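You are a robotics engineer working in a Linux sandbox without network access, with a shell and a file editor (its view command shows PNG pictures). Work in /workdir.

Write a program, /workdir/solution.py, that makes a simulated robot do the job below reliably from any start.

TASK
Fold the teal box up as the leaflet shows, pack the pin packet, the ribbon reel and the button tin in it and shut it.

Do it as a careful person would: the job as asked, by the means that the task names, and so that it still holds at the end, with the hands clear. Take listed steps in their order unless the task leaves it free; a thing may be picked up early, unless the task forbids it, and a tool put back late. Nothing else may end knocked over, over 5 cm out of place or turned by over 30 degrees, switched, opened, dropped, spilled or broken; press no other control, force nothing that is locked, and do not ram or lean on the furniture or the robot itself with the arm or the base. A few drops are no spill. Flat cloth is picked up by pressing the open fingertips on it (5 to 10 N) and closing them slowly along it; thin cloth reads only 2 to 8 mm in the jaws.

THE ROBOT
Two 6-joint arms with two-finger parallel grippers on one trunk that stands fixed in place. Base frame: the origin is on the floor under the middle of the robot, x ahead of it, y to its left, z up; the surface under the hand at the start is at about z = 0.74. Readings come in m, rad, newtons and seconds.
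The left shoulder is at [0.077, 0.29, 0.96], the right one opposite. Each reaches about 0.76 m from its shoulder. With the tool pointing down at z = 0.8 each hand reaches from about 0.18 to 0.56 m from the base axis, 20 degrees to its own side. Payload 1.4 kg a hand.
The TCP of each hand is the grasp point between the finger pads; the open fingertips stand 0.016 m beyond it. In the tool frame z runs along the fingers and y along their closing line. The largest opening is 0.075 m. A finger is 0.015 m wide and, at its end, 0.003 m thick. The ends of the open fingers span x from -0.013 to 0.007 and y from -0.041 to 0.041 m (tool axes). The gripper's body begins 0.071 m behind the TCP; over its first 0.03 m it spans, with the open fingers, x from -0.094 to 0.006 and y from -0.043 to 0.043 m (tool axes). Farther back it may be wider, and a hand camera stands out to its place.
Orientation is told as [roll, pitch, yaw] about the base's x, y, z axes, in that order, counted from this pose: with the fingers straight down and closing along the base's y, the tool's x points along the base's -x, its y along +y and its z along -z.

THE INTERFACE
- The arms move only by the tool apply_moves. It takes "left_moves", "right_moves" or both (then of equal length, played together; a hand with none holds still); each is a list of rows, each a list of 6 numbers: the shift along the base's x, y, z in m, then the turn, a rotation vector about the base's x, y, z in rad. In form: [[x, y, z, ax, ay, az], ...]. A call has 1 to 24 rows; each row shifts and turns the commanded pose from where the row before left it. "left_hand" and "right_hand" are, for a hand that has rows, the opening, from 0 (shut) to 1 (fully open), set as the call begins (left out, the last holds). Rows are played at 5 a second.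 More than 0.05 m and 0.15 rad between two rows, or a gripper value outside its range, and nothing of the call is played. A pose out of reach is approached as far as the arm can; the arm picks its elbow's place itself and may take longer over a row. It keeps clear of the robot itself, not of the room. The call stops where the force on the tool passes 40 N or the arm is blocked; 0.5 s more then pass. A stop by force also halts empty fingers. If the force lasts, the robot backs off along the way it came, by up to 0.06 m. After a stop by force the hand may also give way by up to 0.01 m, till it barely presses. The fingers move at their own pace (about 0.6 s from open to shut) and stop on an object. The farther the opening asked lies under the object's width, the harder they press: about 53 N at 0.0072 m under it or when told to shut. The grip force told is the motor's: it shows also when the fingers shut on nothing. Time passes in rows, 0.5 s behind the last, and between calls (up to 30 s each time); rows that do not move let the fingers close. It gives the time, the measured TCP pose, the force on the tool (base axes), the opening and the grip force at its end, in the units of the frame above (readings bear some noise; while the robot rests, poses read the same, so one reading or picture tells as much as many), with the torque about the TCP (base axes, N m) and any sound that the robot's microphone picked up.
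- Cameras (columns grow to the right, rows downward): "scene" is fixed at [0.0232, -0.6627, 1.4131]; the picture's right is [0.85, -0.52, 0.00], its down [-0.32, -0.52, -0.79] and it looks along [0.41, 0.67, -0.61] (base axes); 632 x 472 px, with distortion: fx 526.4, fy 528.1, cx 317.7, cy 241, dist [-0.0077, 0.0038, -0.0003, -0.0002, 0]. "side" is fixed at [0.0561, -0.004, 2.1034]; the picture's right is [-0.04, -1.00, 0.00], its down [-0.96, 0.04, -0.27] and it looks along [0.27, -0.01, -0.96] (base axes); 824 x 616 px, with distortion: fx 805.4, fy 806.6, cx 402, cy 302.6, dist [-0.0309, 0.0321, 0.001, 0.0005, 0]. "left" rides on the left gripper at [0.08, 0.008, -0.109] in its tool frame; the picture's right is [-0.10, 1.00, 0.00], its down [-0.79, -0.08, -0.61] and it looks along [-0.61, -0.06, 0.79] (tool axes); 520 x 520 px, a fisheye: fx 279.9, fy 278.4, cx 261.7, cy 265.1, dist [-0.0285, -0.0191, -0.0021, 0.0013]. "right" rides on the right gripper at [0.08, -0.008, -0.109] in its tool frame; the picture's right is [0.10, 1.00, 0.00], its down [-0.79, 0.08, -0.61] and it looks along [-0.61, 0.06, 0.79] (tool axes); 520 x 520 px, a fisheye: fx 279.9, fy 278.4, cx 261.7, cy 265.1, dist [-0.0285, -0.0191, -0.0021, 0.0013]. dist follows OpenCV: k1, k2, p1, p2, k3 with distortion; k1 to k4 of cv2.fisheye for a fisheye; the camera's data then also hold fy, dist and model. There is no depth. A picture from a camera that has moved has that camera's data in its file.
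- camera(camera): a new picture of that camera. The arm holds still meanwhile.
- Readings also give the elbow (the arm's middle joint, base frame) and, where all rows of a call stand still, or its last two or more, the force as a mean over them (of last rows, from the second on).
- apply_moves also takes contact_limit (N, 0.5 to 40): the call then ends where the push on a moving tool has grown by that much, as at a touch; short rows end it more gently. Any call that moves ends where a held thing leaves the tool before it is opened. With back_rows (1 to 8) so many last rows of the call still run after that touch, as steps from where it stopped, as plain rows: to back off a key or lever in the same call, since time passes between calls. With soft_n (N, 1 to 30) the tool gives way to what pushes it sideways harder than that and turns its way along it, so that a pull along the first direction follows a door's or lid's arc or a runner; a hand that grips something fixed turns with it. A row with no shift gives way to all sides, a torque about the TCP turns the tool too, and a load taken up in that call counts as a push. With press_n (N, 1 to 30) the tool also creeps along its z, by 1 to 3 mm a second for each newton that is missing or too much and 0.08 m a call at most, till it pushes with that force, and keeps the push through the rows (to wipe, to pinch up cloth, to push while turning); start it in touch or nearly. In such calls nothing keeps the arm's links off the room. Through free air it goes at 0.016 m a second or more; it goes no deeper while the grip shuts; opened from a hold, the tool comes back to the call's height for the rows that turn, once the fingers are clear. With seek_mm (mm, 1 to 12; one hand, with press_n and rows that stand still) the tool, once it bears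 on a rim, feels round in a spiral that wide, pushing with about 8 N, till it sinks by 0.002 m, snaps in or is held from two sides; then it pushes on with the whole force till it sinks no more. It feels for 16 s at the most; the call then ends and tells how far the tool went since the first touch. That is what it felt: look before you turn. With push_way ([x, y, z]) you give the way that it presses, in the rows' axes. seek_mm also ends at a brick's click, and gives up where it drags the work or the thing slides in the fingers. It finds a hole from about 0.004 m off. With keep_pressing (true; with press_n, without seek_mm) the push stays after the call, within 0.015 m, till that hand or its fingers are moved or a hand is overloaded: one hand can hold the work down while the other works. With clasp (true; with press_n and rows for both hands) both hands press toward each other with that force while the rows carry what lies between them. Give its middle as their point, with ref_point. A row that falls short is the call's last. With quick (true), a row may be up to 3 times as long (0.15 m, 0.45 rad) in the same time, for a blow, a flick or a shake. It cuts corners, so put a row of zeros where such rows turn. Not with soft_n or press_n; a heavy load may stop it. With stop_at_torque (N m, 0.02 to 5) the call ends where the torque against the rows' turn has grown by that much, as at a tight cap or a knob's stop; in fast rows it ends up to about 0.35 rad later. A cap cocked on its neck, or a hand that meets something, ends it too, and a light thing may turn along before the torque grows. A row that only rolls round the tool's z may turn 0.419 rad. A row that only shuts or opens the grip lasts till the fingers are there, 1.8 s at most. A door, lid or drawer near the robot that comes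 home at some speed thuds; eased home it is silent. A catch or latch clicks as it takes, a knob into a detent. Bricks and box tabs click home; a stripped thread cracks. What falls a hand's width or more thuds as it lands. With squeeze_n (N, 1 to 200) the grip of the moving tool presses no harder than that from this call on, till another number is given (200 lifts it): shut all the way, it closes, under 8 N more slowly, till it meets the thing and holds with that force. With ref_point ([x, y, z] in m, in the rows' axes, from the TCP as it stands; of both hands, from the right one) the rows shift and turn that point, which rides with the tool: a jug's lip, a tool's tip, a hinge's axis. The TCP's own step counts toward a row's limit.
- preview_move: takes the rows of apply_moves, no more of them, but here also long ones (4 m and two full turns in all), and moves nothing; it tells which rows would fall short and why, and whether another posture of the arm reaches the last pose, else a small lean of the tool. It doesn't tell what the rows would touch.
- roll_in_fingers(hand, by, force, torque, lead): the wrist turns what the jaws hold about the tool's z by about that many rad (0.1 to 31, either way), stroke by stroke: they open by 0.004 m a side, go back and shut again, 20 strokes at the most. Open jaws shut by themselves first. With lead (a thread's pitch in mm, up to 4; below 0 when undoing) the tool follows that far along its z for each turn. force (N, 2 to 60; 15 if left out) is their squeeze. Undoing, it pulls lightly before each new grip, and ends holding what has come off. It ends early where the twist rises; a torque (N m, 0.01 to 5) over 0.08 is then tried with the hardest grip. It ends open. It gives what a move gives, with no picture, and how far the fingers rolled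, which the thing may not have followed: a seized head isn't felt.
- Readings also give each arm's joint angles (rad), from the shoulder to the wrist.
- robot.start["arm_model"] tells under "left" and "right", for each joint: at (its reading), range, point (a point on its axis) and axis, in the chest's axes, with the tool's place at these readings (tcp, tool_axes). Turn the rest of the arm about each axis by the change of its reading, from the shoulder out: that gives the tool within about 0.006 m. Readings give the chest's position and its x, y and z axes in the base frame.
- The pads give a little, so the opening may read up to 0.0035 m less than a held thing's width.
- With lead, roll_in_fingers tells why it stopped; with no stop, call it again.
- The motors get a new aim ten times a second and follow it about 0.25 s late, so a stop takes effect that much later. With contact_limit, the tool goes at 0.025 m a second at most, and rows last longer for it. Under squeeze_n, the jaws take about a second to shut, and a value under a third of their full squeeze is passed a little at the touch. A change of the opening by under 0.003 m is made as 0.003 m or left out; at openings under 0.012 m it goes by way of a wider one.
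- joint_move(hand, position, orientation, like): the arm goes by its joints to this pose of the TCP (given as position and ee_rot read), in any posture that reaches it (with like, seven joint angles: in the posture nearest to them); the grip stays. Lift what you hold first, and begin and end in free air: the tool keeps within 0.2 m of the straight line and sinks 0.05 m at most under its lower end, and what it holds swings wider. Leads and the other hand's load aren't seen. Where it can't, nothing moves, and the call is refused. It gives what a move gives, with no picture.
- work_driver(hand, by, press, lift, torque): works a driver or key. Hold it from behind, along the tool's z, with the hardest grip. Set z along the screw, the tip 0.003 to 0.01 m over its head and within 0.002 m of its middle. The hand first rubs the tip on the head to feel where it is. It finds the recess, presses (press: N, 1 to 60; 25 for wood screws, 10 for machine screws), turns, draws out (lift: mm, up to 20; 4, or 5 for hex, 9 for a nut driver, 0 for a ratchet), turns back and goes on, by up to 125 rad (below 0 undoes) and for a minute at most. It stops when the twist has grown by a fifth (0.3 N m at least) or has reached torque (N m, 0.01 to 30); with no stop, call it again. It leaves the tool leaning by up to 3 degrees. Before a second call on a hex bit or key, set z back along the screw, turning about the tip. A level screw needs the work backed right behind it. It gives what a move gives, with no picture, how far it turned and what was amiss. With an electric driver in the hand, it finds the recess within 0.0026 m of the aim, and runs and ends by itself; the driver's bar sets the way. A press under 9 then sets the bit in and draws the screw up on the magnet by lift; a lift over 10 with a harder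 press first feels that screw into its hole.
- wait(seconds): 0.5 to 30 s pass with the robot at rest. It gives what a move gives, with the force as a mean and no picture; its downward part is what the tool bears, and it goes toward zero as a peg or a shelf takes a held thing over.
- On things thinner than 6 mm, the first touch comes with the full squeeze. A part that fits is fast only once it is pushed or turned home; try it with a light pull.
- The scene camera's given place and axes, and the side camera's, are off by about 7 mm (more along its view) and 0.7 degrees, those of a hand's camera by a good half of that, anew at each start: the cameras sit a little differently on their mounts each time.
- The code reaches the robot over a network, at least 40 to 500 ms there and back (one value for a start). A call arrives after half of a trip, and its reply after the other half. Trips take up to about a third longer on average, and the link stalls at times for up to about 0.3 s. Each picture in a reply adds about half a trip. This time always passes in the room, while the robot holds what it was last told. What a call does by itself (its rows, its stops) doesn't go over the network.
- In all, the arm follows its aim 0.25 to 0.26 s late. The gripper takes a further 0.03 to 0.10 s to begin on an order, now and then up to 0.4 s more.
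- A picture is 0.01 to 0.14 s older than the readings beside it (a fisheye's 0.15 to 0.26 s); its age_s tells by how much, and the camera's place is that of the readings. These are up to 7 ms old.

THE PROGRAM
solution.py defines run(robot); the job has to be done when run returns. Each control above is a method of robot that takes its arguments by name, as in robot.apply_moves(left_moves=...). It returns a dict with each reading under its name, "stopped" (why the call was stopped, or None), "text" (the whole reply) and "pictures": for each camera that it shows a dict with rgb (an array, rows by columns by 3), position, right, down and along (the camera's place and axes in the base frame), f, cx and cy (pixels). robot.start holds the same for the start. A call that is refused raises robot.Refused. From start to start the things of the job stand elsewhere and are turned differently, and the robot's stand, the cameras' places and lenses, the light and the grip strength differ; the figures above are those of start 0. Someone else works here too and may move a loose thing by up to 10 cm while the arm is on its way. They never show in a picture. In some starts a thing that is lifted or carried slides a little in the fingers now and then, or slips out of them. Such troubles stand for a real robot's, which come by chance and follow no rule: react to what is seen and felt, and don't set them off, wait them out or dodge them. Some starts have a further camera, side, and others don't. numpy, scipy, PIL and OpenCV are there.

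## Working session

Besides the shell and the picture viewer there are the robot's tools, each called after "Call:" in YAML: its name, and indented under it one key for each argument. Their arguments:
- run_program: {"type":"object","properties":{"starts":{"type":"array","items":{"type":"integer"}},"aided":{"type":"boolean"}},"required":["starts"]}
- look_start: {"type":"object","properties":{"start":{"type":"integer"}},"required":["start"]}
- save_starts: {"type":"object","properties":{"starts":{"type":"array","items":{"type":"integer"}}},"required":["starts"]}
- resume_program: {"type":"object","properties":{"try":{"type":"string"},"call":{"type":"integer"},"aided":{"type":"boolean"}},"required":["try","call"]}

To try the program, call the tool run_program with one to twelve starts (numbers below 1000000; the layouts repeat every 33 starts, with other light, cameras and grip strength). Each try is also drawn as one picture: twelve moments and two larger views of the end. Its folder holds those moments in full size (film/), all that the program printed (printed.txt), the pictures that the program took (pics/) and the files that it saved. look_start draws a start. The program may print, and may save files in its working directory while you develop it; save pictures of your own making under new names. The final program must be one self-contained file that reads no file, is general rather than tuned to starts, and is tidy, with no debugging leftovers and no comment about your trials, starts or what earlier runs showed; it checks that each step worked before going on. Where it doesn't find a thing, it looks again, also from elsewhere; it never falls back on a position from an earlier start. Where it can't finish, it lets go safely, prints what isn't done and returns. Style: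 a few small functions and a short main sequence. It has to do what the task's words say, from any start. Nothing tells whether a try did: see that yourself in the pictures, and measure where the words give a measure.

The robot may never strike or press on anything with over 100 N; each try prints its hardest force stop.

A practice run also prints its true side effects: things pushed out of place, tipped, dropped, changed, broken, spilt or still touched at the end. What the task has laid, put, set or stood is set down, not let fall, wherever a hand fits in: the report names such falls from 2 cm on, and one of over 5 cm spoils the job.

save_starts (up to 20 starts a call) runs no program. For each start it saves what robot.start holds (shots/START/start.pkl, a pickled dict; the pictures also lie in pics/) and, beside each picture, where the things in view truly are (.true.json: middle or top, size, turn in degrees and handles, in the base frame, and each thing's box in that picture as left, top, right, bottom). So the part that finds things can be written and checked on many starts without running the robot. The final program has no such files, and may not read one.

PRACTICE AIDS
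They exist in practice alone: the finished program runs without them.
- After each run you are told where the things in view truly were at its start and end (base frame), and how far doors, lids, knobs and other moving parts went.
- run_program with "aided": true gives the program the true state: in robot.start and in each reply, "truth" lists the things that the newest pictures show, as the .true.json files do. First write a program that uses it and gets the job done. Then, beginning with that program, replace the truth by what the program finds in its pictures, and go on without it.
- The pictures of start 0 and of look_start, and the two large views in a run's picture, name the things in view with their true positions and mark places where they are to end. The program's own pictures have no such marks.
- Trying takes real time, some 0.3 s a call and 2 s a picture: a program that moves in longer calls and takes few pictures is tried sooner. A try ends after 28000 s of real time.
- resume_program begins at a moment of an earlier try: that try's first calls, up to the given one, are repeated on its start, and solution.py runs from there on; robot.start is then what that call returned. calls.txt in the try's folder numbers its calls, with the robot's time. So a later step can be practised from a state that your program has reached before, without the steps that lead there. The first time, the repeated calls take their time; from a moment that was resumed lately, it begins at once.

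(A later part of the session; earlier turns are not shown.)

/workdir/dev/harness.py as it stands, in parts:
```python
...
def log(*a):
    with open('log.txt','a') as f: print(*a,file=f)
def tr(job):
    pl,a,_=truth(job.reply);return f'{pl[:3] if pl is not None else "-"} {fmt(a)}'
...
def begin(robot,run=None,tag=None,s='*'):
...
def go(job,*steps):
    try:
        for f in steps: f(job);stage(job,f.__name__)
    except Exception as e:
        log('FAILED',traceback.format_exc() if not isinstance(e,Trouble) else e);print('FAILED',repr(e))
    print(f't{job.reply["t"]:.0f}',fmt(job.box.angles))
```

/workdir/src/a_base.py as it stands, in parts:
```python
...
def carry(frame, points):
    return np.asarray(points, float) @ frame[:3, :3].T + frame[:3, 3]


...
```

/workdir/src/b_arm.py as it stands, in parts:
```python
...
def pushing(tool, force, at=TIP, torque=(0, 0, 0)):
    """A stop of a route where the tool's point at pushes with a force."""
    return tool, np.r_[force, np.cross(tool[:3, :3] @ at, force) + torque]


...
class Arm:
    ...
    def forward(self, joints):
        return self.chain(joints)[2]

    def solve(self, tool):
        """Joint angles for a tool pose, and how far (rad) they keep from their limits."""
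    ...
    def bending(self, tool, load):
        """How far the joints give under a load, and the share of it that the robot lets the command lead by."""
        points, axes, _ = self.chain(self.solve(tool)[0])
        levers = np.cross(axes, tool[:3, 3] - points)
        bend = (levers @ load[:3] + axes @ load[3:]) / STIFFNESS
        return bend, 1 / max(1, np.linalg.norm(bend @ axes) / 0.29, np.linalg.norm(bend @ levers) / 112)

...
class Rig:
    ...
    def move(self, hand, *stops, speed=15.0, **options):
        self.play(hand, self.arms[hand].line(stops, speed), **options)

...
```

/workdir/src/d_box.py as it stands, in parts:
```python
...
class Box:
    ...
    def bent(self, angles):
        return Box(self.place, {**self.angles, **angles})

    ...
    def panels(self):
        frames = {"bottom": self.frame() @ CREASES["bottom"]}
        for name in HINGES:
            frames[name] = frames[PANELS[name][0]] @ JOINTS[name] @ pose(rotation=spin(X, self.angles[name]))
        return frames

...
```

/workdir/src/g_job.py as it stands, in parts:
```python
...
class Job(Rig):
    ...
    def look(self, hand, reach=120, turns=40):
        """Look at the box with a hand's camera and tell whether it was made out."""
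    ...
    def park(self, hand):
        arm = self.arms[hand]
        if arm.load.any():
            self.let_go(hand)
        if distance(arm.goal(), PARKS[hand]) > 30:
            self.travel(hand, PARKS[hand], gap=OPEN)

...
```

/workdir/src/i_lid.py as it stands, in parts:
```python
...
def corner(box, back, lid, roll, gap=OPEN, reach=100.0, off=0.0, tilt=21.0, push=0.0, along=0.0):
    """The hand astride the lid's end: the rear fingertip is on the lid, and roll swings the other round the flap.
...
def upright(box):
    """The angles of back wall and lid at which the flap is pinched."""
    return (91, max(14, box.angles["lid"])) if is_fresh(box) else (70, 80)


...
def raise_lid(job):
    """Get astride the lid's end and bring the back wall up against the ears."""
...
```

```bash
cd /workdir; cat dev/ls.sh dev/lg.sh dev/lf.sh dev/lp.sh; W=200 dev/lg.sh 084 118 | tail -32
```

```text
#!/bin/bash
# ls.sh RUN START [from look no.]: one-line story of a run
grep -a '^L\|TROUB\|^mark\|FAILED\|heard' /workdir/runs/$1_start$2/log.txt | python3 -c "
import sys,re
last={};out=[];frm=int(sys.argv[1])
for l in sys.stdin:
    m=re.match(r'L(\d+) t\d+ (.) s([\d.]+) \[(.*?)\] d(\[.*?\]|-)([^|]*)(\|.*)?',l)
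    if m:
        a=dict(re.findall(r'([A-Za-z]+)(-?\d+)',m[6]));ch=' '.join(k+v for k,v in a.items() if abs(int(v)-int(last.get(k,0)))>2);last=a;n=int(m[1])
        pl=[float(v) for v in m[4].split()];mv='' if 'pl0' in dir() and max(abs(x-y) for x,y in zip(pl,pl0))<14 else '@%d,%d,%d'%tuple(pl)
        if mv: pl0=pl
        if n>=frm: out.append(f\"{n}{m[2] if m[2]=='l' else ''}{' s'+m[3] if float(m[3])<.75 else ''}{mv} {ch} {(m[7] or '').strip()}\".strip())
    elif 'n' not in dir() or n>=frm: out.append('<'+l.strip().replace('TROUBLE ','').replace('a move was cut short: ','')[:(400 if 'FAILED' in l else 46)]+'>')
print('; '.join(out))
" ${3:-0}
#!/bin/bash
# lg.sh RUN START [grep pattern]
cut -c1-${W:-190} /workdir/runs/$1_start$2/log.txt | grep -a "${3:-.}" | sed 's/\. /  /g; s/\.\]/]/g; s/\[ */[/g; s/  */ /g; s/ \]/]/g'
#!/bin/bash
# lf.sh RUN START FROM TO: compact log of the front's steps
W=200 /workdir/dev/lg.sh $1 $2 | awk -v a=$3 -v b=$4 '{n=$1; gsub(/[^0-9]/,"",n); if (n=="") n=m; m=n; if (n+0>=a && n+0<=b) print}' | grep -av "${5:-zzz}" | sed 's/LS[0-9]* //; s/RS[0-9]* //; s/LB[0-9]* *//; s/RB[0-9]* *//; s/LF\(8[89]\|9[0-5]\) //; s/RF\(8[89]\|9[0-5]\) *//; s/\(f\[[^]]*\]\) \[[0-9]* \(-[0-9]*\) -[0-9]*\]/\1 \2/; s/ r tip/ /; s/ off/ /' | cut -c1-130
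#!/bin/bash
# lp.sh RUN START FROM TO: compact log of the late steps
W=230 /workdir/dev/lg.sh $1 $2 | awk -v a=$3 -v b=$4 '{n=$1; gsub(/[^0-9]/,"",n); if (n=="") n=m; m=n; if (n+0>=a && n+0<=b) print}' | grep -av "${5:-zzz}" | sed 's/F[89][0-9] //; s/Rim[0-9]* In[0-9]* //; s/LS[0-9]* //; s/RS[0-9]* //; s/[LR][FB][0-9]* *//g; s/[LR]W9[0-9] *//g; s/ tip/ /; s/ off/ /' | cut -c1-${C:-135}
 TROUBLE the box is out of reach
 TROUBLE the box is out of reach
 TROUBLE the box could not be brought into reach
 TROUBLE the box is out of reach
 TROUBLE the box is out of reach
 TROUBLE the box is out of reach
 TROUBLE the box is out of reach
 TROUBLE the box is out of reach
 TROUBLE the box is out of reach
 TROUBLE the box could not be brought into reach
 TROUBLE the box is out of reach
 TROUBLE the box is out of reach
 TROUBLE the box is out of reach
 TROUBLE the box is out of reach
 TROUBLE the box is out of reach
 TROUBLE the box is out of reach
 TROUBLE the box could not be brought into reach
 TROUBLE the box is out of reach
 TROUBLE the box is out of reach
 TROUBLE the box is out of reach
 TROUBLE the box is out of reach
 TROUBLE the box is out of reach
 TROUBLE the box is out of reach
 TROUBLE the box could not be brought into reach
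 TROUBLE the box is out of reach
 TROUBLE the box is out of reach
 TROUBLE the box is out of reach
 TROUBLE the box is out of reach
 TROUBLE the box is out of reach
 TROUBLE the box is out of reach
 TROUBLE the box could not be brought into reach
FAILED the right side does not stay folded
```

```bash
cd /workdir; W=200 dev/lg.sh 084 118 | grep -av "out of reach\|into reach" | tail -32 | cut -c1-140; dev/ls.sh 079 19 | cut -c1-500; dev/ls.sh 079 4 | cut -c1-500
```

```text
 m31 catch_edge r tip[-87 0 -0] off[-1 0 -2] g67 f[-9 1 23] [332 -127 172] 
 m32 lift_edge r tip[-75 1 16] off[4 1 -3] g57 f[-4 1 15] [328 -126 172] LS15
 m33 stroke r tip[-93 1 7] off[-4 1 1] g75 f[1 1 2] [326 -125 172] LS15
 m34 stroke r tip[-91 0 63] off[-3 0 1] g75 f[1 -0 -0] [326 -125 172] LS15
L35 t68 r s0.73 [333 -120 -187] d[7.2 5.1 0.8] LS16 
 m36 stroke r tip[-91 0 12] off[2 0 -1] g75 f[-2 -1 -0] [326 -125 172] LS15
 m37 stroke r tip[-91 -1 1] off[2 -1 1] g75 f[-0 1 1] [326 -125 172] LS15
 m38 level r tip[-90 -1 -0] off[2 -1 -1] g75 f[-1 -1 13] [326 -125 172] LS15
 m39 catch_edge r tip[-90 -1 0] off[3 -1 -1] g74 f[4 1 21] [326 -125 172] LS15
 m40 catch_edge r tip[-90 -2 1] off[-2 -2 -1] g65 f[-4 -1 17] [328 -125 172] LS15
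 m41 catch_edge r tip[-89 -2 -0] off[-0 -2 -2] g64 f[-5 1 22] [328 -125 172] LS15
 m42 lift_edge r tip[-78 -0 16] off[2 -0 -1] g53 f[-5 1 14] [328 -125 172] LS65
 m43 stroke r tip[-97 -0 7] off[-4 -0 1] g75 f[2 2 1] [325 -124 172] LS30
 m44 stroke r tip[-93 1 60] off[-0 1 -1] g75 f[1 -0 0] [324 -124 172] LS30
L45 t93 r s0.70 [332 -120 -187] d[7.7 4 0.8] LS30 
 m46 stroke r tip[-88 -0 12] off[0 -0 -1] g75 f[-2 -1 -1] [324 -124 172] LS30
 m47 stroke r tip[-87 -0 0] off[2 -0 -0] g75 f[0 -0 4] [324 -124 172] LS30
 m48 close_in r tip[-86 -1 -1] off[2 -1 -3] g75 f[1 1 16] [324 -124 172] LS30
 m49 close_in r tip[-83 -1 -1] off[-2 -1 -3] g67 f[-4 0 20] [326 -124 172] LS31
 m50 lift_edge r tip[-65 -1 12] off[5 -1 -3] g44 f[-6 -1 14] [326 -124 172] LS95
 m51 stroke r tip[-85 0 5] off[-1 0 -1] g75 f[2 1 0] [321 -122 172] LS47
 m52 stroke r tip[-86 -1 63] off[-2 -1 2] g75 f[-1 1 -1] [321 -122 172] LS47
L53 t116 r s0.73 [330 -119 -187] d[9.4 3.4 1] LS50 | LS50/47
L56 t134 r s0.87 [325 -119 -188] d[3.7 2.7 0.1] LS49 
 m57 drag r tip[-85 0 24] off[1 0 1] g45 f[1 1 2] [321 -122 172] LS32
 m58 drag r tip[-86 -0 22] off[-0 -0 -1] g0 f[-0 -1 0] [321 -122 172] LS36
 TROUBLE the wall is not between the fingers
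 m59 let_go r tip[-85 -1 22] off[1 -1 -0] g75 f[-1 -0 2] [339 -122 171] LS27
 m60 let_go r tip[-94 -3 47] off[-4 -3 0] g75 f[1 -1 -0] [339 -122 171] LS36
 m61 let_go r tip[-96 -3 95] off[-6 -3 3] g75 f[1 -1 -0] [339 -122 171] LS36
L62 t142 r s0.85 [345 -120 -189] d[5.7 2.1 0.5] LS35 
FAILED the right side does not stay folded
8@336,-123,-188; 10; 12l; 17l; <mark survey: call 20 t32>; 24; 36 LS21; 48 LS39; 57 LS65; 61; 68@379,-352,-17; 74l; 78; 90 RS13; 101@363,-351,-21 RS20; 112 RS24; 123@342,-339,-26 RS37 | RS37/33; 131 RS53; 142 RS84; 148; 159 LS88 LF-11 LB-10; <mark fold_sides: call 159 t290>; 162; 172 RB85; 175; 185 LB90; 187; 197 RF93; <the right hand has no room for a step>; 204; 210@379,-349,-17; 214l; 220 s0.59 RS81; 230 s0.72 LF93; <mark fold_ears: call 230 t465>; 235; 245 Rim5 In4 | In4/12 Rim5/1 LF96/92; 2
8@332,-18,-183; 11; 18l; 21l; <mark survey: call 22 t42>; 28 s0.74; 41 LS20; 53 s0.66 LS36; 61 LS63; 67@377,-256,-133; 72; 78@378,-349,-17; 87l; 91; 103 RS12; 114 RS25; 125@356,-342,-22 RS39; 133 RS62; 144 RS88; 150; 163 LS89 LF-14 LB-13; <mark fold_sides: call 163 t340>; 166; 176 RB86; 178; 188 LB91; 190 RS86; 200 RF93; 202 s0.57 RS83; 212 s0.72 LF93; <mark fold_ears: call 212 t490>; 218 s0.68  | LF94/91; 228 s0.67 Rim3 In7 | In7/14 LF94/91; 238 s0.71 Rim8 | In9/25 Rim8/2; 248 s0.69 Rim15 In19 
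```

```bash
cd /workdir; dev/ls.sh 084 114 330 | cut -c1-1900; echo; dev/ls.sh 084 108 200 | cut -c1-1900
```

```text
336; 347 LW9; 358 LW19; 369 LW32; 377 LW65; 388 LW95; 398l@400,-206,-199; <stopped in row 10 (left hand): the arm was blo>; 403l; 409; 420 RW22 | RW22/26; 431 RW48; 443 RW97; 449; 460 Fl27; 469 Fl63; 471 s0.71; 480@404,-191,-198 B20 Lid3 LW92; 483; <out of reach>; 489; <out of reach>; 495; <out of reach>; 501; <FAILED the back wall does not come up>

204 RF93; 206 RS80; 216 LF92; <mark fold_ears: call 216 t462>; 220; 231 Rim4 In5 | LF94/91; 242  | In6/14 LF95/91; 254 Rim9 In11 | In11/20 Rim9/4 LF95/91; 266 Rim2 In27; 279 Rim32 In39 | In39/32 Rim32/42; 288 s0.61 F27 In36 LF85 | In36/29 Rim31/49 F27/12 RS77/81; 297 s0.61 F33 Rim9 In56 | In56/29 Rim9/50 F33/21; 299 s0.71  | In57/29 Rim10/50 F33/21; 321@397,-425,-16 F56 Rim41 In47 | In47/32 Rim41/56 RF92/88; 343 s0.28 F89 Rim80 In98 | In98/50 F89/64 Rim80/54 Fl0/6 RF92/86 Lid0/6; 348 s0.50 F72 Rim14 In17 RB72 | B0/19 RB72/79; 358@388,-451,-16 F66 Rim41 In49 RB79 | F66/53 Rim41/54 B0/19 RF92/86; 364 s0.71@369,-389,-24  | Rim41/54 F65/53 B0/19 RF92/86; 371l F12 Rim50 In59 B92 Lid96 LW85 | Lid96/2 LW85/0 In59/49 B92/18 Rim50/54; 377 s0.23  | Rim50/56 In59/50 F12/53 RF92/86 Lid96/-0 LW85/0; 381 s0.49  | Lid96/-0 LW85/0 B92/13; 384 s0.26  | Lid96/-0 LW85/0 B92/13 In59/50 Rim50/56; <out of reach>; 389 s0.59 RW24 | Lid97/-0 RW24/0 LW84/0 B93/13 In59/50; 397l s0.69@371,-403,-22  | Lid95/1 LW84/0 RW24/0 B91/16 In59/50 Rim50/56; 402 s0.28  | Rim50/57 In59/51 F12/54 Lid95/-0 RW24/0 LW84/0; 406 s0.57@373,-385,-21 LB88 RF16 | RW24/0 LW84/0 B0/6 RS76/80; <the box has moved>; 409 s0.33  | In59/51 Rim50/56 F12/53 RF16/90 RW24/0 LW84/0 RS76/80; 413 LW15 RW4 | RW4/0 LW15/0 B0/6 LB87/90 RS75/80; <the box has moved>; 416 s0.58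 F59 Rim41 In48 RF64 | Rim41/56 F59/53 RF64/90 RW4/0 LW15/0 RS75/80; 425 s0.68 F54 | Rim41/50 RF64/91 RW4/0 LW15/0; 429  | Rim41/50 RF64/91 RW4/0 LW15/0; 448 F48 Rim52 In62 | Rim52/24 F48/53 LF87/93 RF64/99 RW4/0 LW15/0 RS77/81; <FAILED the front wall does not stay rolled in>
```

```bash
cd /workdir; for s in 124 106; do n=$(grep -a "mark pack" runs/084_start$s/log.txt | sed 's/.*call //; s/ t.*//'); echo "== $s $n"; dev/lp.sh 084 $s $n 999 "let_go\|^\[" | tail -34; done
```

```text
== 124 579
L579 t1211 l s0.91 [390 -174 -180] d[-8.1 -5.4 -0.6] B17 Fl63 
mark pack: call 579 t1211
L584 t1217 l s0.90 [391 -173 -180] d[-7 -3.6 -0.7] B16 Fl63 
 m585 step l [6 -21 23] [3 -3 -4] g75 f[2 -3 17] [398 -169 -179] B15 
L589 t1226 r s0.83 [397 -167 -179] d[-1.4 1.9 -0.4] B17 Fl64 
 m590 raise_lid r [23 255 85] [0 0 -1] g75 f[-0 0 1] [398 -169 -179] Lid2 Fl65 
 m592 raise_lid r [5 29 178] [5 -3 -3] g75 f[1 0 0] [398 -169 -179] Lid64 Fl65 
L593 t1237 r s0.88 [398 -167 -179] d[-0.5 1.7 -0.2] B56 Lid63 Fl65 | /86
 m594 pinch_flap r [6 31 170] [6 -4 -2] g64 f[1 0 1] [398 -169 -179] Lid64 Fl65 
 m595 pinch_flap r [7 33 158] [7 -1 -7] g57 f[1 -0 0] [398 -169 -179] Lid64 Fl65 
 m596 pinch_flap r [9 37 143] [9 3 -15] g49 f[-1 0 0] [398 -169 -179] Lid70 Fl65 
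 m597 pinch_flap r [9 39 144] [9 4 -10] g41 f[-1 1 5] [398 -169 -179] Lid71 Fl77 
 m598 pinch_flap r [9 38 144] [9 2 -10] g37 f[0 1 6] [398 -169 -179] Lid71 Fl82 
 m599 pinch_flap r [8 37 145] [8 1 -9] g36 f[1 1 3] [398 -169 -179] Lid71 Fl82 
 m607 tuck_in r [-3 -1 92] [-3 38 35] g37 f[0 6 11] [410 -128 -179] B54 Lid70 Fl68 
 m608 insist r [-2 -2 88] [-2 37 31] g41 f[-2 3 12] [410 -128 -179] B55 Lid70 Fl69 LW89 
 m609 insist r [-1 -4 85] [-1 38 25] g45 f[-3 4 13] [410 -128 -179] B56 Lid69 Fl67 LW89 
 m610 insist r [1 -15 80] [1 32 18] g52 f[-1 4 12] [408 -101 -180] B39 Lid77 Fl71 LW89 
 m611 insist r [0 -19 78] [0 33 16] g61 f[-2 4 15] [407 -97 -179] B36 Lid79 Fl69 LW89 
 m612 tuck_in r [4 -15 69] [4 38 20] g61 f[-1 5 33] [407 -96 -179] B32 Lid82 Fl70 LW89 
 m613 tuck_in r [1 -22 49] [0 0 0] g75 f[0 -1 3] [409 -89 179] Lid119 Fl74 LW107 RW109
 TROUBLE a move was cut short: stopped in row 3 (right hand): the force on the tool passed its limit at 40 N (the readings are from aft
L617 t1280 r s0.20 [398 -167 -179] d[-12.5 -78.3 0.8] B88 Lid92 Fl87 | Fl87/68 Lid92/72 /97 /82 B88/29
L622 t1287 r s0.21 [398 -167 -179] d[-11.5 -78.3 1.8] B88 Lid92 Fl87 | Fl87/68 Lid92/63 /82 /97 B88/23
L625 t1292 r s0.20 [398 -167 -179] d[-11.5 -78.3 1.8] B88 Lid92 Fl87 | Fl87/68 Lid92/63 /97 /82 B88/23
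L628 t1304 r s0.24 [398 -167 -179] d[-11.5 -78.3 1.8] B88 Lid92 Fl87 | Fl87/68 Lid92/63 /82 /97
L630 t1308 r s0.17 [398 -167 -179] d[-11.5 -78.3 1.8] B88 Lid92 Fl87 | Fl87/68 Lid92/63 /97 /82 B88/23
L634 t1316 r s0.76 [410 -85 -271] d[1.5 4 -89.7] B88 Lid92 Fl56 | /97 Fl56/68 Lid92/63 B88/23
mark shut: call 634 t1316
== 106 574
 m593 pinch_flap r [3 38 143] [3 2 -10] g37 f[-2 -1 4] [403 -175 178] Lid61 Fl112 
 m594 pinch_flap r [2 37 145] [2 1 -9] g37 f[0 0 3] [403 -175 178] Lid59 Fl111 
 m603 tuck_in r [-4 -57 58] [-4 -18 2] g36 f[2 0 2] [407 -181 177] Lid82 Fl61 
 m604 insist r [-2 -52 56] [-2 -13 -1] g40 f[-2 -3 3] [405 -186 178] Lid82 Fl57 
 m605 insist r [0 -46 56] [0 -3 -4] g44 f[-0 -2 2] [403 -189 178] Lid86 Fl48 
 m606 insist r [1 -46 58] [1 1 -4] g51 f[-2 -1 1] [403 -189 178] Lid87 Fl47 
 m607 insist r [0 -49 61] [0 3 -2] g60 f[-1 -1 2] [403 -189 178] Lid86 Fl47 
 m608 tuck_in r [1 -51 50] [1 3 1] g60 f[-1 -0 22] [403 -189 178] Lid89 Fl-8 
 m609 tuck_in r [-1 -56 211] [-1 -3 2] g75 f[2 1 -1] [403 -188 178] Lid53 Fl-4 
L614 t1398 r s0.78 [406 -175 -182] d[3.4 12.6 0.2] B51 Lid52 LW87 | Fl1/-4 Rim80/86 In98/94
L618 t1410 r s0.91 [407 -177 -182] d[3.7 10.7 0.3] B49 Lid53 LW87 | Fl1/-4 Rim80/86 In98/94
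 m619 raise_lid r [25 114 206] [2 -1 -2] g75 f[1 -0 0] [403 -188 178] B51 Lid53 Fl-4 
 m620 raise_lid r [-10 -36 120] [-10 0 13] g75 f[2 3 7] [418 -139 178] B64 Lid64 Fl-6 
L621 t1418 r s0.36 [407 -177 -182] d[-11.3 -38.3 0.3] B70 Lid80 LW87 | Fl1/-6 Lid80/64 Rim80/86 B70/64 /94 In98/94
 m622 pinch_flap r [-13 -33 115] [-13 -5 12] g64 f[1 -0 7] [420 -134 177] B65 Lid63 Fl-31 LW89 
 m623 pinch_flap r [-11 -31 106] [-11 -7 9] g58 f[0 0 3] [420 -131 178] B65 Lid63 Fl-29 LW89 
 m624 pinch_flap r [-11 -30 108] [-11 -10 16] g49 f[2 1 8] [420 -130 176] B61 Lid65 Fl-22 LW89 
 m625 pinch_flap r [-11 -27 109] [-11 -12 18] g41 f[-0 -1 10] [420 -130 176] B61 Lid65 Fl-14 LW89 
 m626 pinch_flap r [-13 -23 111] [-13 -9 20] g35 f[-3 -2 12] [420 -130 176] B61 Lid66 Fl-20 LW89 
 m627 pinch_flap r [-13 -24 110] [-13 -10 19] g35 f[-1 -1 10] [420 -130 176] B61 Lid66 Fl-21 LW88 
 m628 tuck_in r [-0 -15 93] [-0 13 38] g35 f[0 0 16] [429 -134 170] B62 Lid66 Fl52 LW87 
 m629 insist r [-0 -13 86] [-0 15 31] g40 f[-3 -3 14] [429 -134 170] B61 Lid66 Fl67 LW87 
 m630 insist r [3 -4 83] [3 28 25] g45 f[-1 -0 14] [429 -134 170] B51 Lid71 Fl72 LW87 
 m631 insist r [3 -5 81] [3 31 21] g52 f[2 1 15] [430 -132 169] B44 Lid74 Fl67 LW87 
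 m632 insist r [-4 -35 72] [-4 6 11] g60 f[0 2 5] [446 -82 168] B12 Lid94 Fl68 LW87 
 m633 tuck_in r [-1 -36 64] [-1 17 15] g60 f[4 7 28] [446 -81 168] B11 Lid95 Fl70 LW87 
 m634 tuck_in r [-1 -40 64] [0 0 0] g75 f[0 -0 6] [446 -79 168] Lid104 Fl73 LW87 
 TROUBLE a move was cut short: stopped in row 2 (right hand): the force on the tool passed its limit at 40 N (the readings are from aft
L638 t1445 r s0.10 [407 -177 -182] d[-39.3 -98.3 10.3] B88 Lid92 Fl87 LW87 | Fl87/24 Lid92/66 B88/27 Rim80/86 In98/94
L644 t1454 r s0.11 [407 -177 -182] d[-39.3 -98.3 10.3] B88 Lid92 Fl87 LW87 | Fl87/24 Lid92/57 B88/22 Rim80/86 In98/94
L647 t1466 r s0.27 [407 -177 -182] d[-39.3 -98.3 10.3] B88 Lid92 Fl87 LW87 | Fl87/24 Lid92/57 B88/22 Rim80/86
L652 t1477 r s0.11 [407 -177 -182] d[-39.3 -98.3 10.3] B88 Lid92 Fl87 LW87 | Fl87/24 Lid92/57 Rim80/86 In98/94 B88/22
L657 t1485 r s0.58 [464 -64 -282] d[18.2 15.5 -89.8] B92 Lid108 Fl75 LW87 | Fl75/24 Lid108/57 B92/22 Rim80/86 In98/94
mark shut: call 657 t1485
```

```bash
cd /workdir; cat > dev/lp.sh <<'E'
#!/bin/bash
# lp.sh RUN START FROM TO: compact log of the late steps
W=260 /workdir/dev/lg.sh $1 $2 | awk -v a=$3 -v b=$4 '{n=$1; gsub(/[^0-9]/,"",n); if (n=="") n=m; m=n; if (n+0>=a && n+0<=b) print}' | grep -av "${5:-zzz}" | sed -E 's/ (F|Rim|In|LS|RS|LF|RF|LB|RB)-?[0-9]+(\/[0-9]+)?//g; s/ [LR]W(8[6-9]|9[0-9])\b(\/[0-9]+)?//g; s/ tip/ /; s/ off/ /' | cut -c1-${C:-135}
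E
dev/lp.sh 084 124 589 593; dev/lp.sh 084 106 584 603;  for s in 129 101 115 120 99 111 126; do n=$(grep -a "mark pack" runs/084_start$s/log.txt | sed 's/.*call //; s/ t.*//'); echo "== $s"; dev/lp.sh 084 $s $n 999 "let_go\|^\[\|mark\| l " | awk 'NR==1||NR==3||NR==4||NR==9||NR==11' | cut -c1-110; done
```

```text
L589 t1226 r s0.83 [397 -167 -179] d[-1.4 1.9 -0.4] B17 Fl64 
 m590 raise_lid r [23 255 85] [0 0 -1] g75 f[-0 0 1] [398 -169 -179] Lid2 Fl65
 m592 raise_lid r [5 29 178] [5 -3 -3] g75 f[1 0 0] [398 -169 -179] Lid64 Fl65
L593 t1237 r s0.88 [398 -167 -179] d[-0.5 1.7 -0.2] B56 Lid63 Fl65 |
L585 t1332 r s0.74 [407 -175 -182] d[3.9 0.5 -0.1] B46 Lid3 Fl56 |
 m586 raise_lid r [23 213 162] [1 1 -1] g75 f[0 0 1] [403 -175 178] Lid4 Fl58
 m587 raise_lid r [2 29 181] [2 -2 -1] g75 f[-0 0 0] [403 -175 178] B91 Lid18 Fl58
L588 t1345 r s0.86 [407 -174 -182] d[3.8 0.6 0.2] B91 Lid17 Fl60 |
 m589 pinch_flap r [2 34 168] [2 -1 -4] g64 f[1 0 0] [403 -175 178] Lid18 Fl58
 m590 pinch_flap r [3 31 161] [3 -2 -3] g57 f[-0 -1 1] [403 -175 178] Lid19 Fl65
 m591 pinch_flap r [2 30 156] [2 -4 -2] g49 f[-0 -1 2] [403 -175 178] Lid21 Fl94
 m592 pinch_flap r [3 32 149] [3 -3 -6] g42 f[-2 -1 4] [403 -175 178] Lid44 Fl109
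 m593 pinch_flap r [3 38 143] [3 2 -10] g37 f[-2 -1 4] [403 -175 178] Lid61 Fl112
 m594 pinch_flap r [2 37 145] [2 1 -9] g37 f[0 0 3] [403 -175 178] Lid59 Fl111
 m595 let_go l [5 -18 26] [-1 2 3] g75 f[1 -2 8] [403 -175 178] Lid58 Fl111
 m596 let_go l [0 -18 59] [-5 2 11] g75 f[-0 1 -1] [403 -175 178] Lid58 Fl111
 m597 let_go l [-2 -16 107] [-7 4 15] g75 f[0 1 0] [403 -175 178] Lid58 Fl111
 m603 tuck_in r [-4 -57 58] [-4 -18 2] g36 f[2 0 2] [407 -181 177] Lid82 Fl61
== 129
L599 t1238 r s0.78 [394 -174 -180] d[-0.2 3.8 1.3] B46 Lid4 Fl61 |
 m601 raise_lid r [2 29 178] [2 -3 -3] g74 f[0 1 1] [394 -178 179] B91 Lid19 Fl64
L602 t1248 r s0.84 [394 -174 -180] d[0.4 4.2 1.5] B91 Lid22 Fl61 |
 m607 pinch_flap r [2 33 149] [2 -3 -4] g37 f[-3 -1 8] [394 -178 179] Lid38 Fl114
 m617 tuck_in r [2 -49 56] [2 -10 -1] g36 f[0 0 3] [395 -180 179] Lid86 Fl90
== 101
L520 t1071 r s0.88 [396 -171 -180] d[6 10.8 1.1] B45 Lid4 Fl73 
 m533 raise_lid r [26 208 161] [3 -3 -4] g75 f[-1 0 0] [390 -182 179] Lid5 Fl76
 m534 raise_lid r [4 30 177] [4 -2 -4] g75 f[-0 1 1] [390 -182 179] B91 Lid20 Fl76
 m539 pinch_flap r [4 33 151] [4 -2 -4] g41 f[-2 -0 4] [390 -182 179] Lid21 Fl121
 m541 pinch_flap r [4 35 153] [4 -1 -1] g38 f[3 -0 9] [390 -182 179] Lid18 Fl125
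== 115
L559 t1184 r s0.76 [409 -200 -185] d[-1.4 -1.5 -0.5] B48 Lid2 Fl63 |
 m561 raise_lid r [3 30 180] [3 -2 -1] g74 f[0 1 1] [410 -198 176] B91 Lid19 Fl65
L562 t1193 r s0.87 [408 -200 -184] d[-2.2 -1.7 -0.3] B91 Lid18 Fl66 
 m567 pinch_flap r [4 34 153] [4 -2 -0] g38 f[0 -1 10] [410 -198 176] Lid18 Fl123
 m577 tuck_in r [1 -45 54] [1 -6 -2] g37 f[3 2 1] [413 -196 175] Lid82 Fl121
== 120
L611 t1331 r s0.75 [404 -195 -184] d[6.9 4.5 0.4] B47 Lid4 Fl60 
 m613 raise_lid r [5 30 176] [5 -2 -5] g75 f[1 0 2] [397 -199 176] B91 Lid20 Fl63
L614 t1340 r s0.81 [403 -195 -184] d[6.2 4.1 0.4] B91 Lid19 Fl49 | Fl49/63
 m619 pinch_flap r [1 42 152] [1 6 -2] g35 f[3 2 14] [397 -199 176] Lid12 Fl134
 m629 tuck_in r [-8 -46 64] [-8 -7 7] g35 f[2 1 5] [407 -187 173] Lid80 Fl135
== 99
L517 t1131 r s0.87 [397 -170 -179] d[-3.1 5 0.8] B45 Lid3 Fl60 |
 m531 raise_lid r [22 210 166] [-0 -1 1] g75 f[0 0 1] [400 -175 -180] Lid5 Fl62
 m532 raise_lid r [2 30 181] [2 -2 0] g75 f[1 2 1] [400 -175 -180] B91 Lid18 Fl62
 m537 pinch_flap r [3 29 152] [3 -6 -2] g42 f[-1 -2 4] [400 -175 -180] Lid27 Fl114
 m539 pinch_flap r [3 33 154] [3 -3 0] g37 f[0 0 6] [400 -175 -180] Lid28 Fl119
== 111
L524 t1141 r s0.77 [405 -174 -179] d[0.3 1.5 -0.1] B46 Lid4 Fl63 |
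 m526 raise_lid r [4 30 178] [4 -2 -3] g75 f[-0 1 1] [405 -175 -179] B91 Lid18 Fl66
L527 t1150 r s0.86 [406 -173 -179] d[1.4 2.1 0] B91 Lid18 Fl67 |
 m532 pinch_flap r [2 33 152] [2 -3 -1] g37 f[1 0 9] [405 -175 -179] Lid29 Fl117
 m542 tuck_in r [0 -47 52] [0 -8 -4] g36 f[2 1 0] [407 -175 -180] Lid86 Fl100
== 126
L585 t1414 r s0.91 [404 -175 -182] d[3.9 -2.8 -0.8] B44 Lid6 Fl66 |
 m599 raise_lid r [23 211 167] [1 1 0] g75 f[2 -2 1] [380 -165 -174] B44 Fl66
 m600 raise_lid r [4 29 181] [4 -2 -1] g75 f[1 0 2] [380 -165 -174] B91 Lid19 Fl66
 m605 pinch_flap r [5 30 152] [5 -5 -3] g42 f[-0 -1 6] [380 -165 -174] B85 Lid28 Fl115
 m607 pinch_flap r [4 35 153] [4 -1 -1] g37 f[1 0 5] [380 -165 -174] B78 Lid35 Fl118
```

```bash
cd /workdir; cat > solution.py <<'E'
import sys;sys.path.insert(0,'/workdir/dev')
from harness import *
def trial(job,rows,back,lid,push=2):
    for roll,gap,reach,along in rows:
        job.move("right",corner(job.box,back,lid,roll,gap,reach,push=push,along=along),gap=gap,speed=10,slips=0)
    job.move("right",corner(job.box,back,lid,25,60,107,push=2),gap=60)
    job.move("right",corner(job.box,back,lid,13,75,107,push=2),gap=75);log('--')
def first(job):
    job.seen_from='right';job.station = (PACKING[0], (3, -22, CARD + TALL))
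    raise_lid(job);back,lid=upright(job.box);job.box=job.box.bent({"back":back,"lid":lid});job.look("right")
    trial(job,[(r,g,111,1.5) for r,g in ((20,66),(27,55),(33,50),(40,45),(46,39),(51,34))],back,lid)
    trial(job,[(r,g,h,1.5) for r,g,h in ((14,64,103),(23,57,101),(31,49,100),(36,41,100),(36,36,100))],back,lid)
    trial(job,[(r,g,108,0) for r,g in ((22,66),(30,57),(37,51),(44,45),(50,39),(54,35))],back,lid)
    job.park("left")
    job.move("right",*[corner(job.box,90,a,18,75,108,tilt=t,push=2.5) for a,t in ((25,17),(38,11),(50,5),(62,0))],speed=14,rest=1)
    job.box=job.box.bent({"back":90,"lid":62});job.look("right")
    for roll,gap in ((22,66),(30,57),(37,51),(44,45),(50,39),(54,35)):
        job.move("right",corner(job.box,90,62,roll,gap,108,tilt=0,push=2.5,along=0.5),gap=gap,speed=10,slips=0)
    for a in (70,75,79):
        job.move("right",corner(job.box,90,a,54,35,108,tilt=0,push=2.5,along=0.5),speed=10,slips=0)
def run(robot):
    go(begin(robot,79,'job628',19),first)
E
dev/ls.sh 084 124 440 | cut -c1-900; echo; dev/ls.sh 084 126 440 | cut -c1-900
```

```text
456 s0.10  | B47/37; 463 B37 | F94/89; 468 s0.30  | F94/89; 469 s0.29  | F94/89; 480 s0.00  | F94/89; <the box is not where the hand can fill it>; <a pose is out of the right hand's reach>; 498 s0.72; 507 RB76 | B35/14; 527 B15; 533; 549l; 557l; 573l; 579l; <mark pack: call 579 t1211>; 584l; 589; 593 B56 Lid63 | RB74/86; <stopped in row 3 (right hand): the force on th>; 617 s0.20 B88 Lid92 Fl87 | Fl87/68 Lid92/72 LW91/97 RB74/82 B88/29; 622 s0.21  | Fl87/68 Lid92/63 RB74/82 LW91/97 B88/23; 625 s0.20  | Fl87/68 Lid92/63 LW91/97 RB74/82 B88/23; 628 s0.24  | Fl87/68 Lid92/63 RB74/82 LW91/97; 630 s0.17  | Fl87/68 Lid92/63 LW91/97 RB74/82 B88/23; 634@410,-85,-271 Fl56 | LW91/97 Fl56/68 Lid92/63 B88/23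; <mark shut: call 634 t1316>

461l  | Rim80/84 In98/95; 467l  | Rim80/84 In98/95; 483l s0.65  | Rim80/84 In98/95; 489l  | Rim80/84 In98/95; 503l  | Rim80/84 In98/95; 508l; 512l@406,-179,-182  | Rim80/84 In98/95; 514l  | Rim80/84 In98/95; 518l s0.00; 523l  | Rim80/84; 526l  | Rim80/84; 534  | Rim80/84 In98/95; 537  | Rim80/84; 539  | Rim80/84 In98/95; <stopped in row 8 (left hand): the held thing l>; 556  | Rim80/84 In98/95; 563  | Rim80/84 In98/95; 577  | Rim80/84 In98/95; 585  | Rim80/84 In98/95; <mark pack: call 585 t1414>; 594l  | Rim80/84 In98/95; 598@384,-165,-175  | In98/95 Rim80/84; 601 B90 Lid19 | In99/95 Rim80/84; 624 B93 Lid91 Fl36 | Rim80/84 Fl36/89 B93/87 In98/95; <mark shut: call 624 t1509>
```

Call:
resume_program:
  try: "runs/079_start19"
  call: 628
  aided: true

```text
start 19: the program ran to its end; ended at 1224 s after 45 calls; force stops 0; side effects: notions lid is still touched; notions flap is still touched; picture: runs/085_start19/film.png
truly, at the start (base frame, m): teal box middle [0.33, -0.127, 0.741], turned 172.0 degrees; pin packet middle [0.487, 0.228, 0.756], turned -93.0 degrees; teal box inside top [0.33, -0.128, 0.743], turned 172.0 degrees; ribbon reel middle [0.412, 0.232, 0.756], turned 84.0 degrees; button tin middle [0.337, 0.249, 0.756], turned -104.0 degrees; teal box right front ear middle [0.242, -0.013, 0.741], turned to -0.0 degrees (shut 90.0, open 0.0); teal box front wall middle [0.344, -0.029, 0.741], turned to -0.0 degrees (shut 90.0, open 0.0); teal box wall top middle [0.347, -0.005, 0.741], turned to -0.0 degrees (shut 90.0, open 0.0); teal box right side middle [0.228, -0.112, 0.741], turned to 0.0 degrees (shut 90.0, open 0.0); teal box inner wall middle [0.351, 0.02, 0.741], turned to 0.0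 degrees (shut 90.0, open 0.0); goods tray middle [0.412, 0.236, 0.745], turned -96.0 degrees; teal box left front ear middle [0.446, -0.042, 0.741], turned to -0.0 degrees (shut 90.0, open 0.0); teal box right back ear middle [0.214, -0.209, 0.741], turned to 0.0 degrees (shut 90.0, open 0.0); teal box left side middle [0.432, -0.141, 0.741], turned to 0.0 degrees (shut 90.0, open 0.0); teal box back wall middle [0.316, -0.224, 0.741], turned to -0.0 degrees (shut 90.0, open 0.0); teal box left back ear middle [0.418, -0.238, 0.741], turned to 0.0 degrees (shut 90.0, open 0.0)
truly, at the end (base frame, m): teal box middle [0.406, -0.194, 0.741], turned 176.0 degrees; pin packet middle [0.366, -0.198, 0.753], turned 87.0 degrees; teal box inside top [0.406, -0.196, 0.743], turned 176.0 degrees; ribbon reel middle [0.434, -0.231, 0.753], turned -81.0 degrees; button tin middle [0.436, -0.159, 0.753], turned 96.0 degrees; teal box lid flap middle [0.411, -0.117, 0.817], turned to 5.1 degrees (shut 90.0, open 0.0); teal box wall top middle [0.411, -0.121, 0.785], turned to 86.4 degrees (shut 90.0, open 0.0); teal box inner wall middle [0.411, -0.124, 0.764], turned to 92.6 degrees (shut 90.0, open 0.0); teal box front wall middle [0.411, -0.117, 0.763], turned to 89.3 degrees (shut 90.0, open 0.0); teal box right front ear middle [0.356, -0.117, 0.763], turned to 89.5 degrees (shut 90.0, open 0.0); teal box lid middle [0.406, -0.204, 0.8], turned to 81.7 degrees (shut 90.0, open 0.0); teal box right lid wing middle [0.33, -0.193, 0.785], turned to 91.7 degrees (shut 90.0, open 0.0); teal box left lid wing middle [0.482, -0.202, 0.785], turned to 91.3 degrees (shut 90.0, open 0.0); teal box right side middle [0.325, -0.189, 0.763], turned to 89.0 degrees (shut 90.0, open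 0.0); teal box left side middle [0.488, -0.199, 0.763], turned to 89.2 degrees (shut 90.0, open 0.0); teal box back wall middle [0.401, -0.272, 0.763], turned to 85.8 degrees (shut 90.0, open 0.0)
truly, parts that move: teal box right front ear turns from 90 (shut) to 0 (open) degrees: -0 at the start, -0 to 89.5 on the way, 89.5 at the end; teal box front wall turns from 90 (shut) to 0 (open) degrees: -0 at the start, -0 to 89.3 on the way, 89.3 at the end; teal box wall top turns from 90 (shut) to 0 (open) degrees: -0 at the start, -0 to 86.5 on the way, 86.4 at the end; teal box right side turns from 90 (shut) to 0 (open) degrees: 0 at the start, 0 to 89 on the way, 89 at the end; teal box inner wall turns from 90 (shut) to 0 (open) degrees: 0 at the start, 0 to 92.6 on the way, 92.6 at the end; teal box left front ear turns from 90 (shut) to 0 (open) degrees: -0 at the start, -0 to -0 on the way, -0 at the end; teal box right back ear turns from 90 (shut) to 0 (open) degrees: 0 at the start, 0 to 90.7 on the way, 89.2 at the end; teal box left side turns from 90 (shut) to 0 (open) degrees: 0 at the start, 0 to 89.2 on the way, 89.2 at the end
FAILED Trouble("a pose is out of the right hand's reach")
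t1224 F90 Rim80 In99 B90 Lid62 Fl61 LS90 LF93 LB92 LW91 RS89 RF92 RB86 RW94
```

```bash
cd /workdir; dev/lp.sh 085 19 600 999 "let_go"
```

```text
[629] stops so far: 1, the hardest at 40 N
 m629 raise_lid r [22 218 152] [0 -3 1] g75 f[1 1 0] [400 -178 179] B43 Fl60
 m631 raise_lid r [4 28 181] [4 -4 -0] g75 f[1 1 0] [400 -178 179] B91 Lid19 Fl60
L632 t1165 r s0.88 [406 -172 -181] d[5.9 6.3 0.3] B91 Lid19 Fl61 |
 m633 trial r [-0 28 184] [-0 -1 5] g66 f[-0 0 -1] [400 -178 179] B91 Lid16 Fl60
 m634 trial r [1 30 174] [1 -0 2] g55 f[-0 1 -1] [400 -178 179] B91 Lid16 Fl60
 m635 trial r [1 27 173] [1 -3 5] g50 f[-0 -0 -0] [400 -178 179] B91 Lid17 Fl61
 m636 trial r [0 25 172] [0 -5 7] g45 f[0 2 0] [400 -178 179] B91 Lid18 Fl68
 m637 trial r [-0 22 171] [-0 -9 9] g39 f[-1 0 -0] [400 -178 179] B91 Lid19 Fl78
 m638 trial r [-1 23 170] [-1 -10 11] g34 f[1 -0 0] [400 -178 179] B91 Lid19 Fl86
 m639 trial r [3 25 180] [3 -5 9] g60 f[0 1 3] [401 -178 178] B91 Lid17 Fl3
 m640 trial r [5 29 179] [5 -3 -2] g75 f[-0 1 1] [401 -178 178] B91 Lid18 Fl26
--
 m641 trial r [7 33 166] [7 -2 -7] g64 f[-1 -0 1] [401 -178 178] B91 Lid19 Fl31
 m642 trial r [1 30 171] [1 -3 6] g57 f[1 1 -1] [401 -178 178] B91 Lid18 Fl44
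 m643 trial r [1 26 169] [1 -7 11] g49 f[0 0 2] [401 -178 178] B91 Lid20 Fl57
 m644 trial r [1 25 169] [1 -10 14] g41 f[0 -1 2] [401 -178 178] B91 Lid20 Fl68
 m645 trial r [0 24 165] [0 -14 13] g37 f[-0 -1 6] [401 -178 178] B90 Lid22 Fl76
 m646 trial r [4 26 169] [4 -4 -2] g60 f[-0 1 0] [401 -178 178] B91 Lid19 Fl49
 m647 trial r [6 29 177] [6 -3 -4] g75 f[0 1 2] [401 -178 178] B91 Lid19 Fl40
--
 m648 trial r [1 24 184] [1 -5 8] g66 f[0 -0 -1] [401 -178 178] B91 Lid17 Fl40
 m649 trial r [-0 22 180] [-0 -7 10] g57 f[-0 0 -1] [401 -178 178] B91 Lid18 Fl42
 m650 trial r [-1 20 177] [-1 -9 13] g51 f[-0 -0 0] [401 -178 178] B91 Lid20 Fl49
 m651 trial r [-1 18 175] [-1 -12 15] g45 f[-0 -1 0] [401 -178 178] B91 Lid20 Fl58
 m652 trial r [-2 17 173] [-2 -15 15] g39 f[1 0 2] [401 -178 178] B91 Lid21 Fl69
 m653 trial r [-2 17 171] [-2 -16 16] g35 f[3 0 3] [401 -178 178] B90 Lid22 Fl76
 m654 trial r [5 25 170] [5 -5 -1] g60 f[-0 1 2] [401 -178 178] B91 Lid19 Fl47
 m655 trial r [5 28 179] [5 -4 -3] g75 f[1 1 0] [401 -178 178] B91 Lid19 Fl40
--
 m665 first r [-6 -71 120] [-6 -16 17] g75 f[3 -1 7] [403 -137 174] B87 Lid51 Fl29
L666 t1215 r s0.34 [406 -172 -181] d[2.9 -34.7 5.3] B90 Lid62 Fl61 | Fl61/29 Lid62/52 B90/86
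 m667 first r [-5 -67 118] [-5 -16 18] g68 f[2 -1 8] [404 -137 174] B78 Lid62 Fl25
 m668 first r [-5 -73 115] [-5 -27 19] g58 f[1 -3 9] [405 -142 176] B80 Lid64 Fl18
 m669 first r [-4 -56 92] [-4 -13 -0] g51 f[3 -0 2] [405 -180 176] B84 Lid72 Fl7
 m670 first r [-4 -54 89] [-4 -15 -1] g45 f[2 1 2] [406 -184 176] B84 Lid74 Fl8
 m671 first r [-5 -52 86] [-5 -16 -3] g39 f[2 1 1] [406 -189 177] B85 Lid75 Fl5
 m672 first r [-5 -49 85] [-5 -15 -4] g35 f[1 1 1] [406 -193 176] B85 Lid76 Fl3
 m673 first r [-5 -53 67] [-5 -14 -5] g35 f[3 1 2] [406 -194 176] B86 Lid82 Fl5
 m673 first r [-5 -53 67] [-5 -14 -5] g35 f[3 1 2] [406 -194 176] B86 Lid82 Fl5
FAILED a pose is out of the right hand's reach
```

```bash
cd /workdir; cat > solution.py <<'E'
import sys;sys.path.insert(0,'/workdir/dev')
from harness import *
def trial(job,rows,back,lid,release=True):
    for roll,gap,reach,push,along in rows:
        job.move("right",corner(job.box,back,lid,roll,max(gap,39),reach,push=push,along=along),gap=gap,speed=10,slips=0)
    if release:
        pl=Rig.play;Rig.play=harness._play
        for roll,gap,reach,al in ((28,46,100,3),(20,56,101,2),(13,66,103,1),(13,75,107,0)):
            job.move("right",corner(job.box,back,lid,roll,gap,reach,push=2,along=al),gap=gap,speed=10)
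        Rig.play=pl;log('--',tr(job))
import harness
def first(job):
    job.seen_from='right';job.station = (PACKING[0], (3, -22, CARD + TALL))
    raise_lid(job);back,lid=upright(job.box);job.box=job.box.bent({"back":back,"lid":lid});job.look("right")
    arm=job.arms['right']
    t=corner(job.box,back,lid,33,45,100);F=job.box.panels()['lid'][:3,:3]
    for d in (F[:,1],F[:,2]):
        q=arm.solve(t[0])[0];b=arm.bending(*pushing(t[0],d))[0];log('mm/N',(F.T@(carry(arm.forward(q+b),TIP)-carry(t[0],TIP))).round(1))
    G=((14,64,103),(23,57,101),(31,49,100),(36,41,100),(36,36,100),(36,36,100))
    trial(job,[(*g,p,a) for g,p,a in zip(G,(2,2,2,2.5,2.5,2.5),(1,2,3.5,4.5,4.5,3))],back,lid)
    trial(job,[(*g,p,a) for g,p,a in zip(G,(2,2,2,2.5,2.5,2.5),(1,2,4,6,6,3))],back,lid)
    G=((14,64,100),(21,57,98),(28,50,97),(33,43,97),(34,38,97),(34,38,97))
    trial(job,[(*g,p,a) for g,p,a in zip(G,(2,2,2,2.5,2.5,2.5),(1,2,3.5,4.5,4.5,3))],back,lid)
    G=((14,64,103),(23,57,101),(31,49,100),(36,41,100),(36,36,100),(36,36,100))
    trial(job,[(*g,p,a) for g,p,a in zip(G,(2,2,2,3.5,4.5,3),(1,2,3.5,4.5,4.5,3))],back,lid)
def run(robot):
    go(begin(robot,79,'job628',19),first)
E
```

```text
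(no output)
```

Call:
resume_program:
  try: "runs/079_start19"
  call: 628
  aided: true

```text
start 19: the program ran to its end; ended at 1214 s after 44 calls; force stops 0; side effects: notions lid is still touched; notions pins is still touched; notions tin is still touched; picture: runs/086_start19/film.png
truly, at the start (base frame, m): teal box middle [0.33, -0.127, 0.741], turned 172.0 degrees; pin packet middle [0.487, 0.228, 0.756], turned -93.0 degrees; teal box inside top [0.33, -0.128, 0.743], turned 172.0 degrees; ribbon reel middle [0.412, 0.232, 0.756], turned 84.0 degrees; button tin middle [0.337, 0.249, 0.756], turned -104.0 degrees; teal box right front ear middle [0.242, -0.013, 0.741], turned to -0.0 degrees (shut 90.0, open 0.0); teal box front wall middle [0.344, -0.029, 0.741], turned to -0.0 degrees (shut 90.0, open 0.0); teal box wall top middle [0.347, -0.005, 0.741], turned to -0.0 degrees (shut 90.0, open 0.0); teal box right side middle [0.228, -0.112, 0.741], turned to 0.0 degrees (shut 90.0, open 0.0); teal box inner wall middle [0.351, 0.02, 0.741], turned to 0.0 degrees (shut 90.0, open 0.0); goods tray middle [0.412, 0.236, 0.745], turned -96.0 degrees; teal box left front ear middle [0.446, -0.042, 0.741], turned to -0.0 degrees (shut 90.0, open 0.0); teal box right back ear middle [0.214, -0.209, 0.741], turned to 0.0 degrees (shut 90.0, open 0.0); teal box left side middle [0.432, -0.141, 0.741], turned to 0.0 degrees (shut 90.0, open 0.0); teal box back wall middle [0.316, -0.224, 0.741], turned to -0.0 degrees (shut 90.0, open 0.0); teal box left back ear middle [0.418, -0.238, 0.741], turned to 0.0 degrees (shut 90.0, open 0.0)
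truly, at the end (base frame, m): teal box middle [0.4, -0.178, 0.741], turned 179.0 degrees; pin packet middle [0.361, -0.185, 0.753], turned 90.0 degrees; teal box inside top [0.4, -0.18, 0.743], turned 179.0 degrees; ribbon reel middle [0.431, -0.213, 0.753], turned -78.0 degrees; button tin middle [0.429, -0.147, 0.753], turned 99.0 degrees; teal box lid flap middle [0.4, -0.198, 0.924], turned to 65.3 degrees (shut 90.0, open 0.0); teal box inner wall middle [0.402, -0.109, 0.764], turned to 92.6 degrees (shut 90.0, open 0.0); teal box wall top middle [0.402, -0.105, 0.785], turned to 86.4 degrees (shut 90.0, open 0.0); teal box front wall middle [0.402, -0.101, 0.763], turned to 89.3 degrees (shut 90.0, open 0.0); teal box right front ear middle [0.347, -0.104, 0.763], turned to 89.5 degrees (shut 90.0, open 0.0); teal box lid middle [0.399, -0.235, 0.853], turned to 15.7 degrees (shut 90.0, open 0.0); teal box right side middle [0.319, -0.176, 0.763], turned to 88.9 degrees (shut 90.0, open 0.0); teal box left side middle [0.482, -0.18, 0.763], turned to 88.9 degrees (shut 90.0, open 0.0); teal box back wall middle [0.399, -0.255, 0.763], turned to 90.4 degrees (shut 90.0, open 0.0); teal box right lid wing middle [0.324, -0.217, 0.851], turned to 94.3 degrees (shut 90.0, open 0.0); teal box left lid wing middle [0.477, -0.22, 0.851], turned to 89.7 degrees (shut 90.0, open 0.0)
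truly, parts that move: teal box right front ear turns from 90 (shut) to 0 (open) degrees: -0 at the start, -0 to 89.5 on the way, 89.5 at the end; teal box front wall turns from 90 (shut) to 0 (open) degrees: -0 at the start, -0 to 89.3 on the way, 89.3 at the end; teal box wall top turns from 90 (shut) to 0 (open) degrees: -0 at the start, -0 to 86.5 on the way, 86.4 at the end; teal box right side turns from 90 (shut) to 0 (open) degrees: 0 at the start, 0 to 88.9 on the way, 88.9 at the end; teal box inner wall turns from 90 (shut) to 0 (open) degrees: 0 at the start, 0 to 92.6 on the way, 92.6 at the end; teal box left front ear turns from 90 (shut) to 0 (open) degrees: -0 at the start, -0 to -0 on the way, -0 at the end; teal box right back ear turns from 90 (shut) to 0 (open) degrees: 0 at the start, 0 to 90.1 on the way, 90.1 at the end; teal box left side turns from 90 (shut) to 0 (open) degrees: 0 at the start, 0 to 88.9 on the way, 88.9 at the end
t1214 F90 Rim80 In99 B91 Lid19 Fl60 LS90 LF93 LB92 LW91 RS89 RF92 RB86 RW95
```

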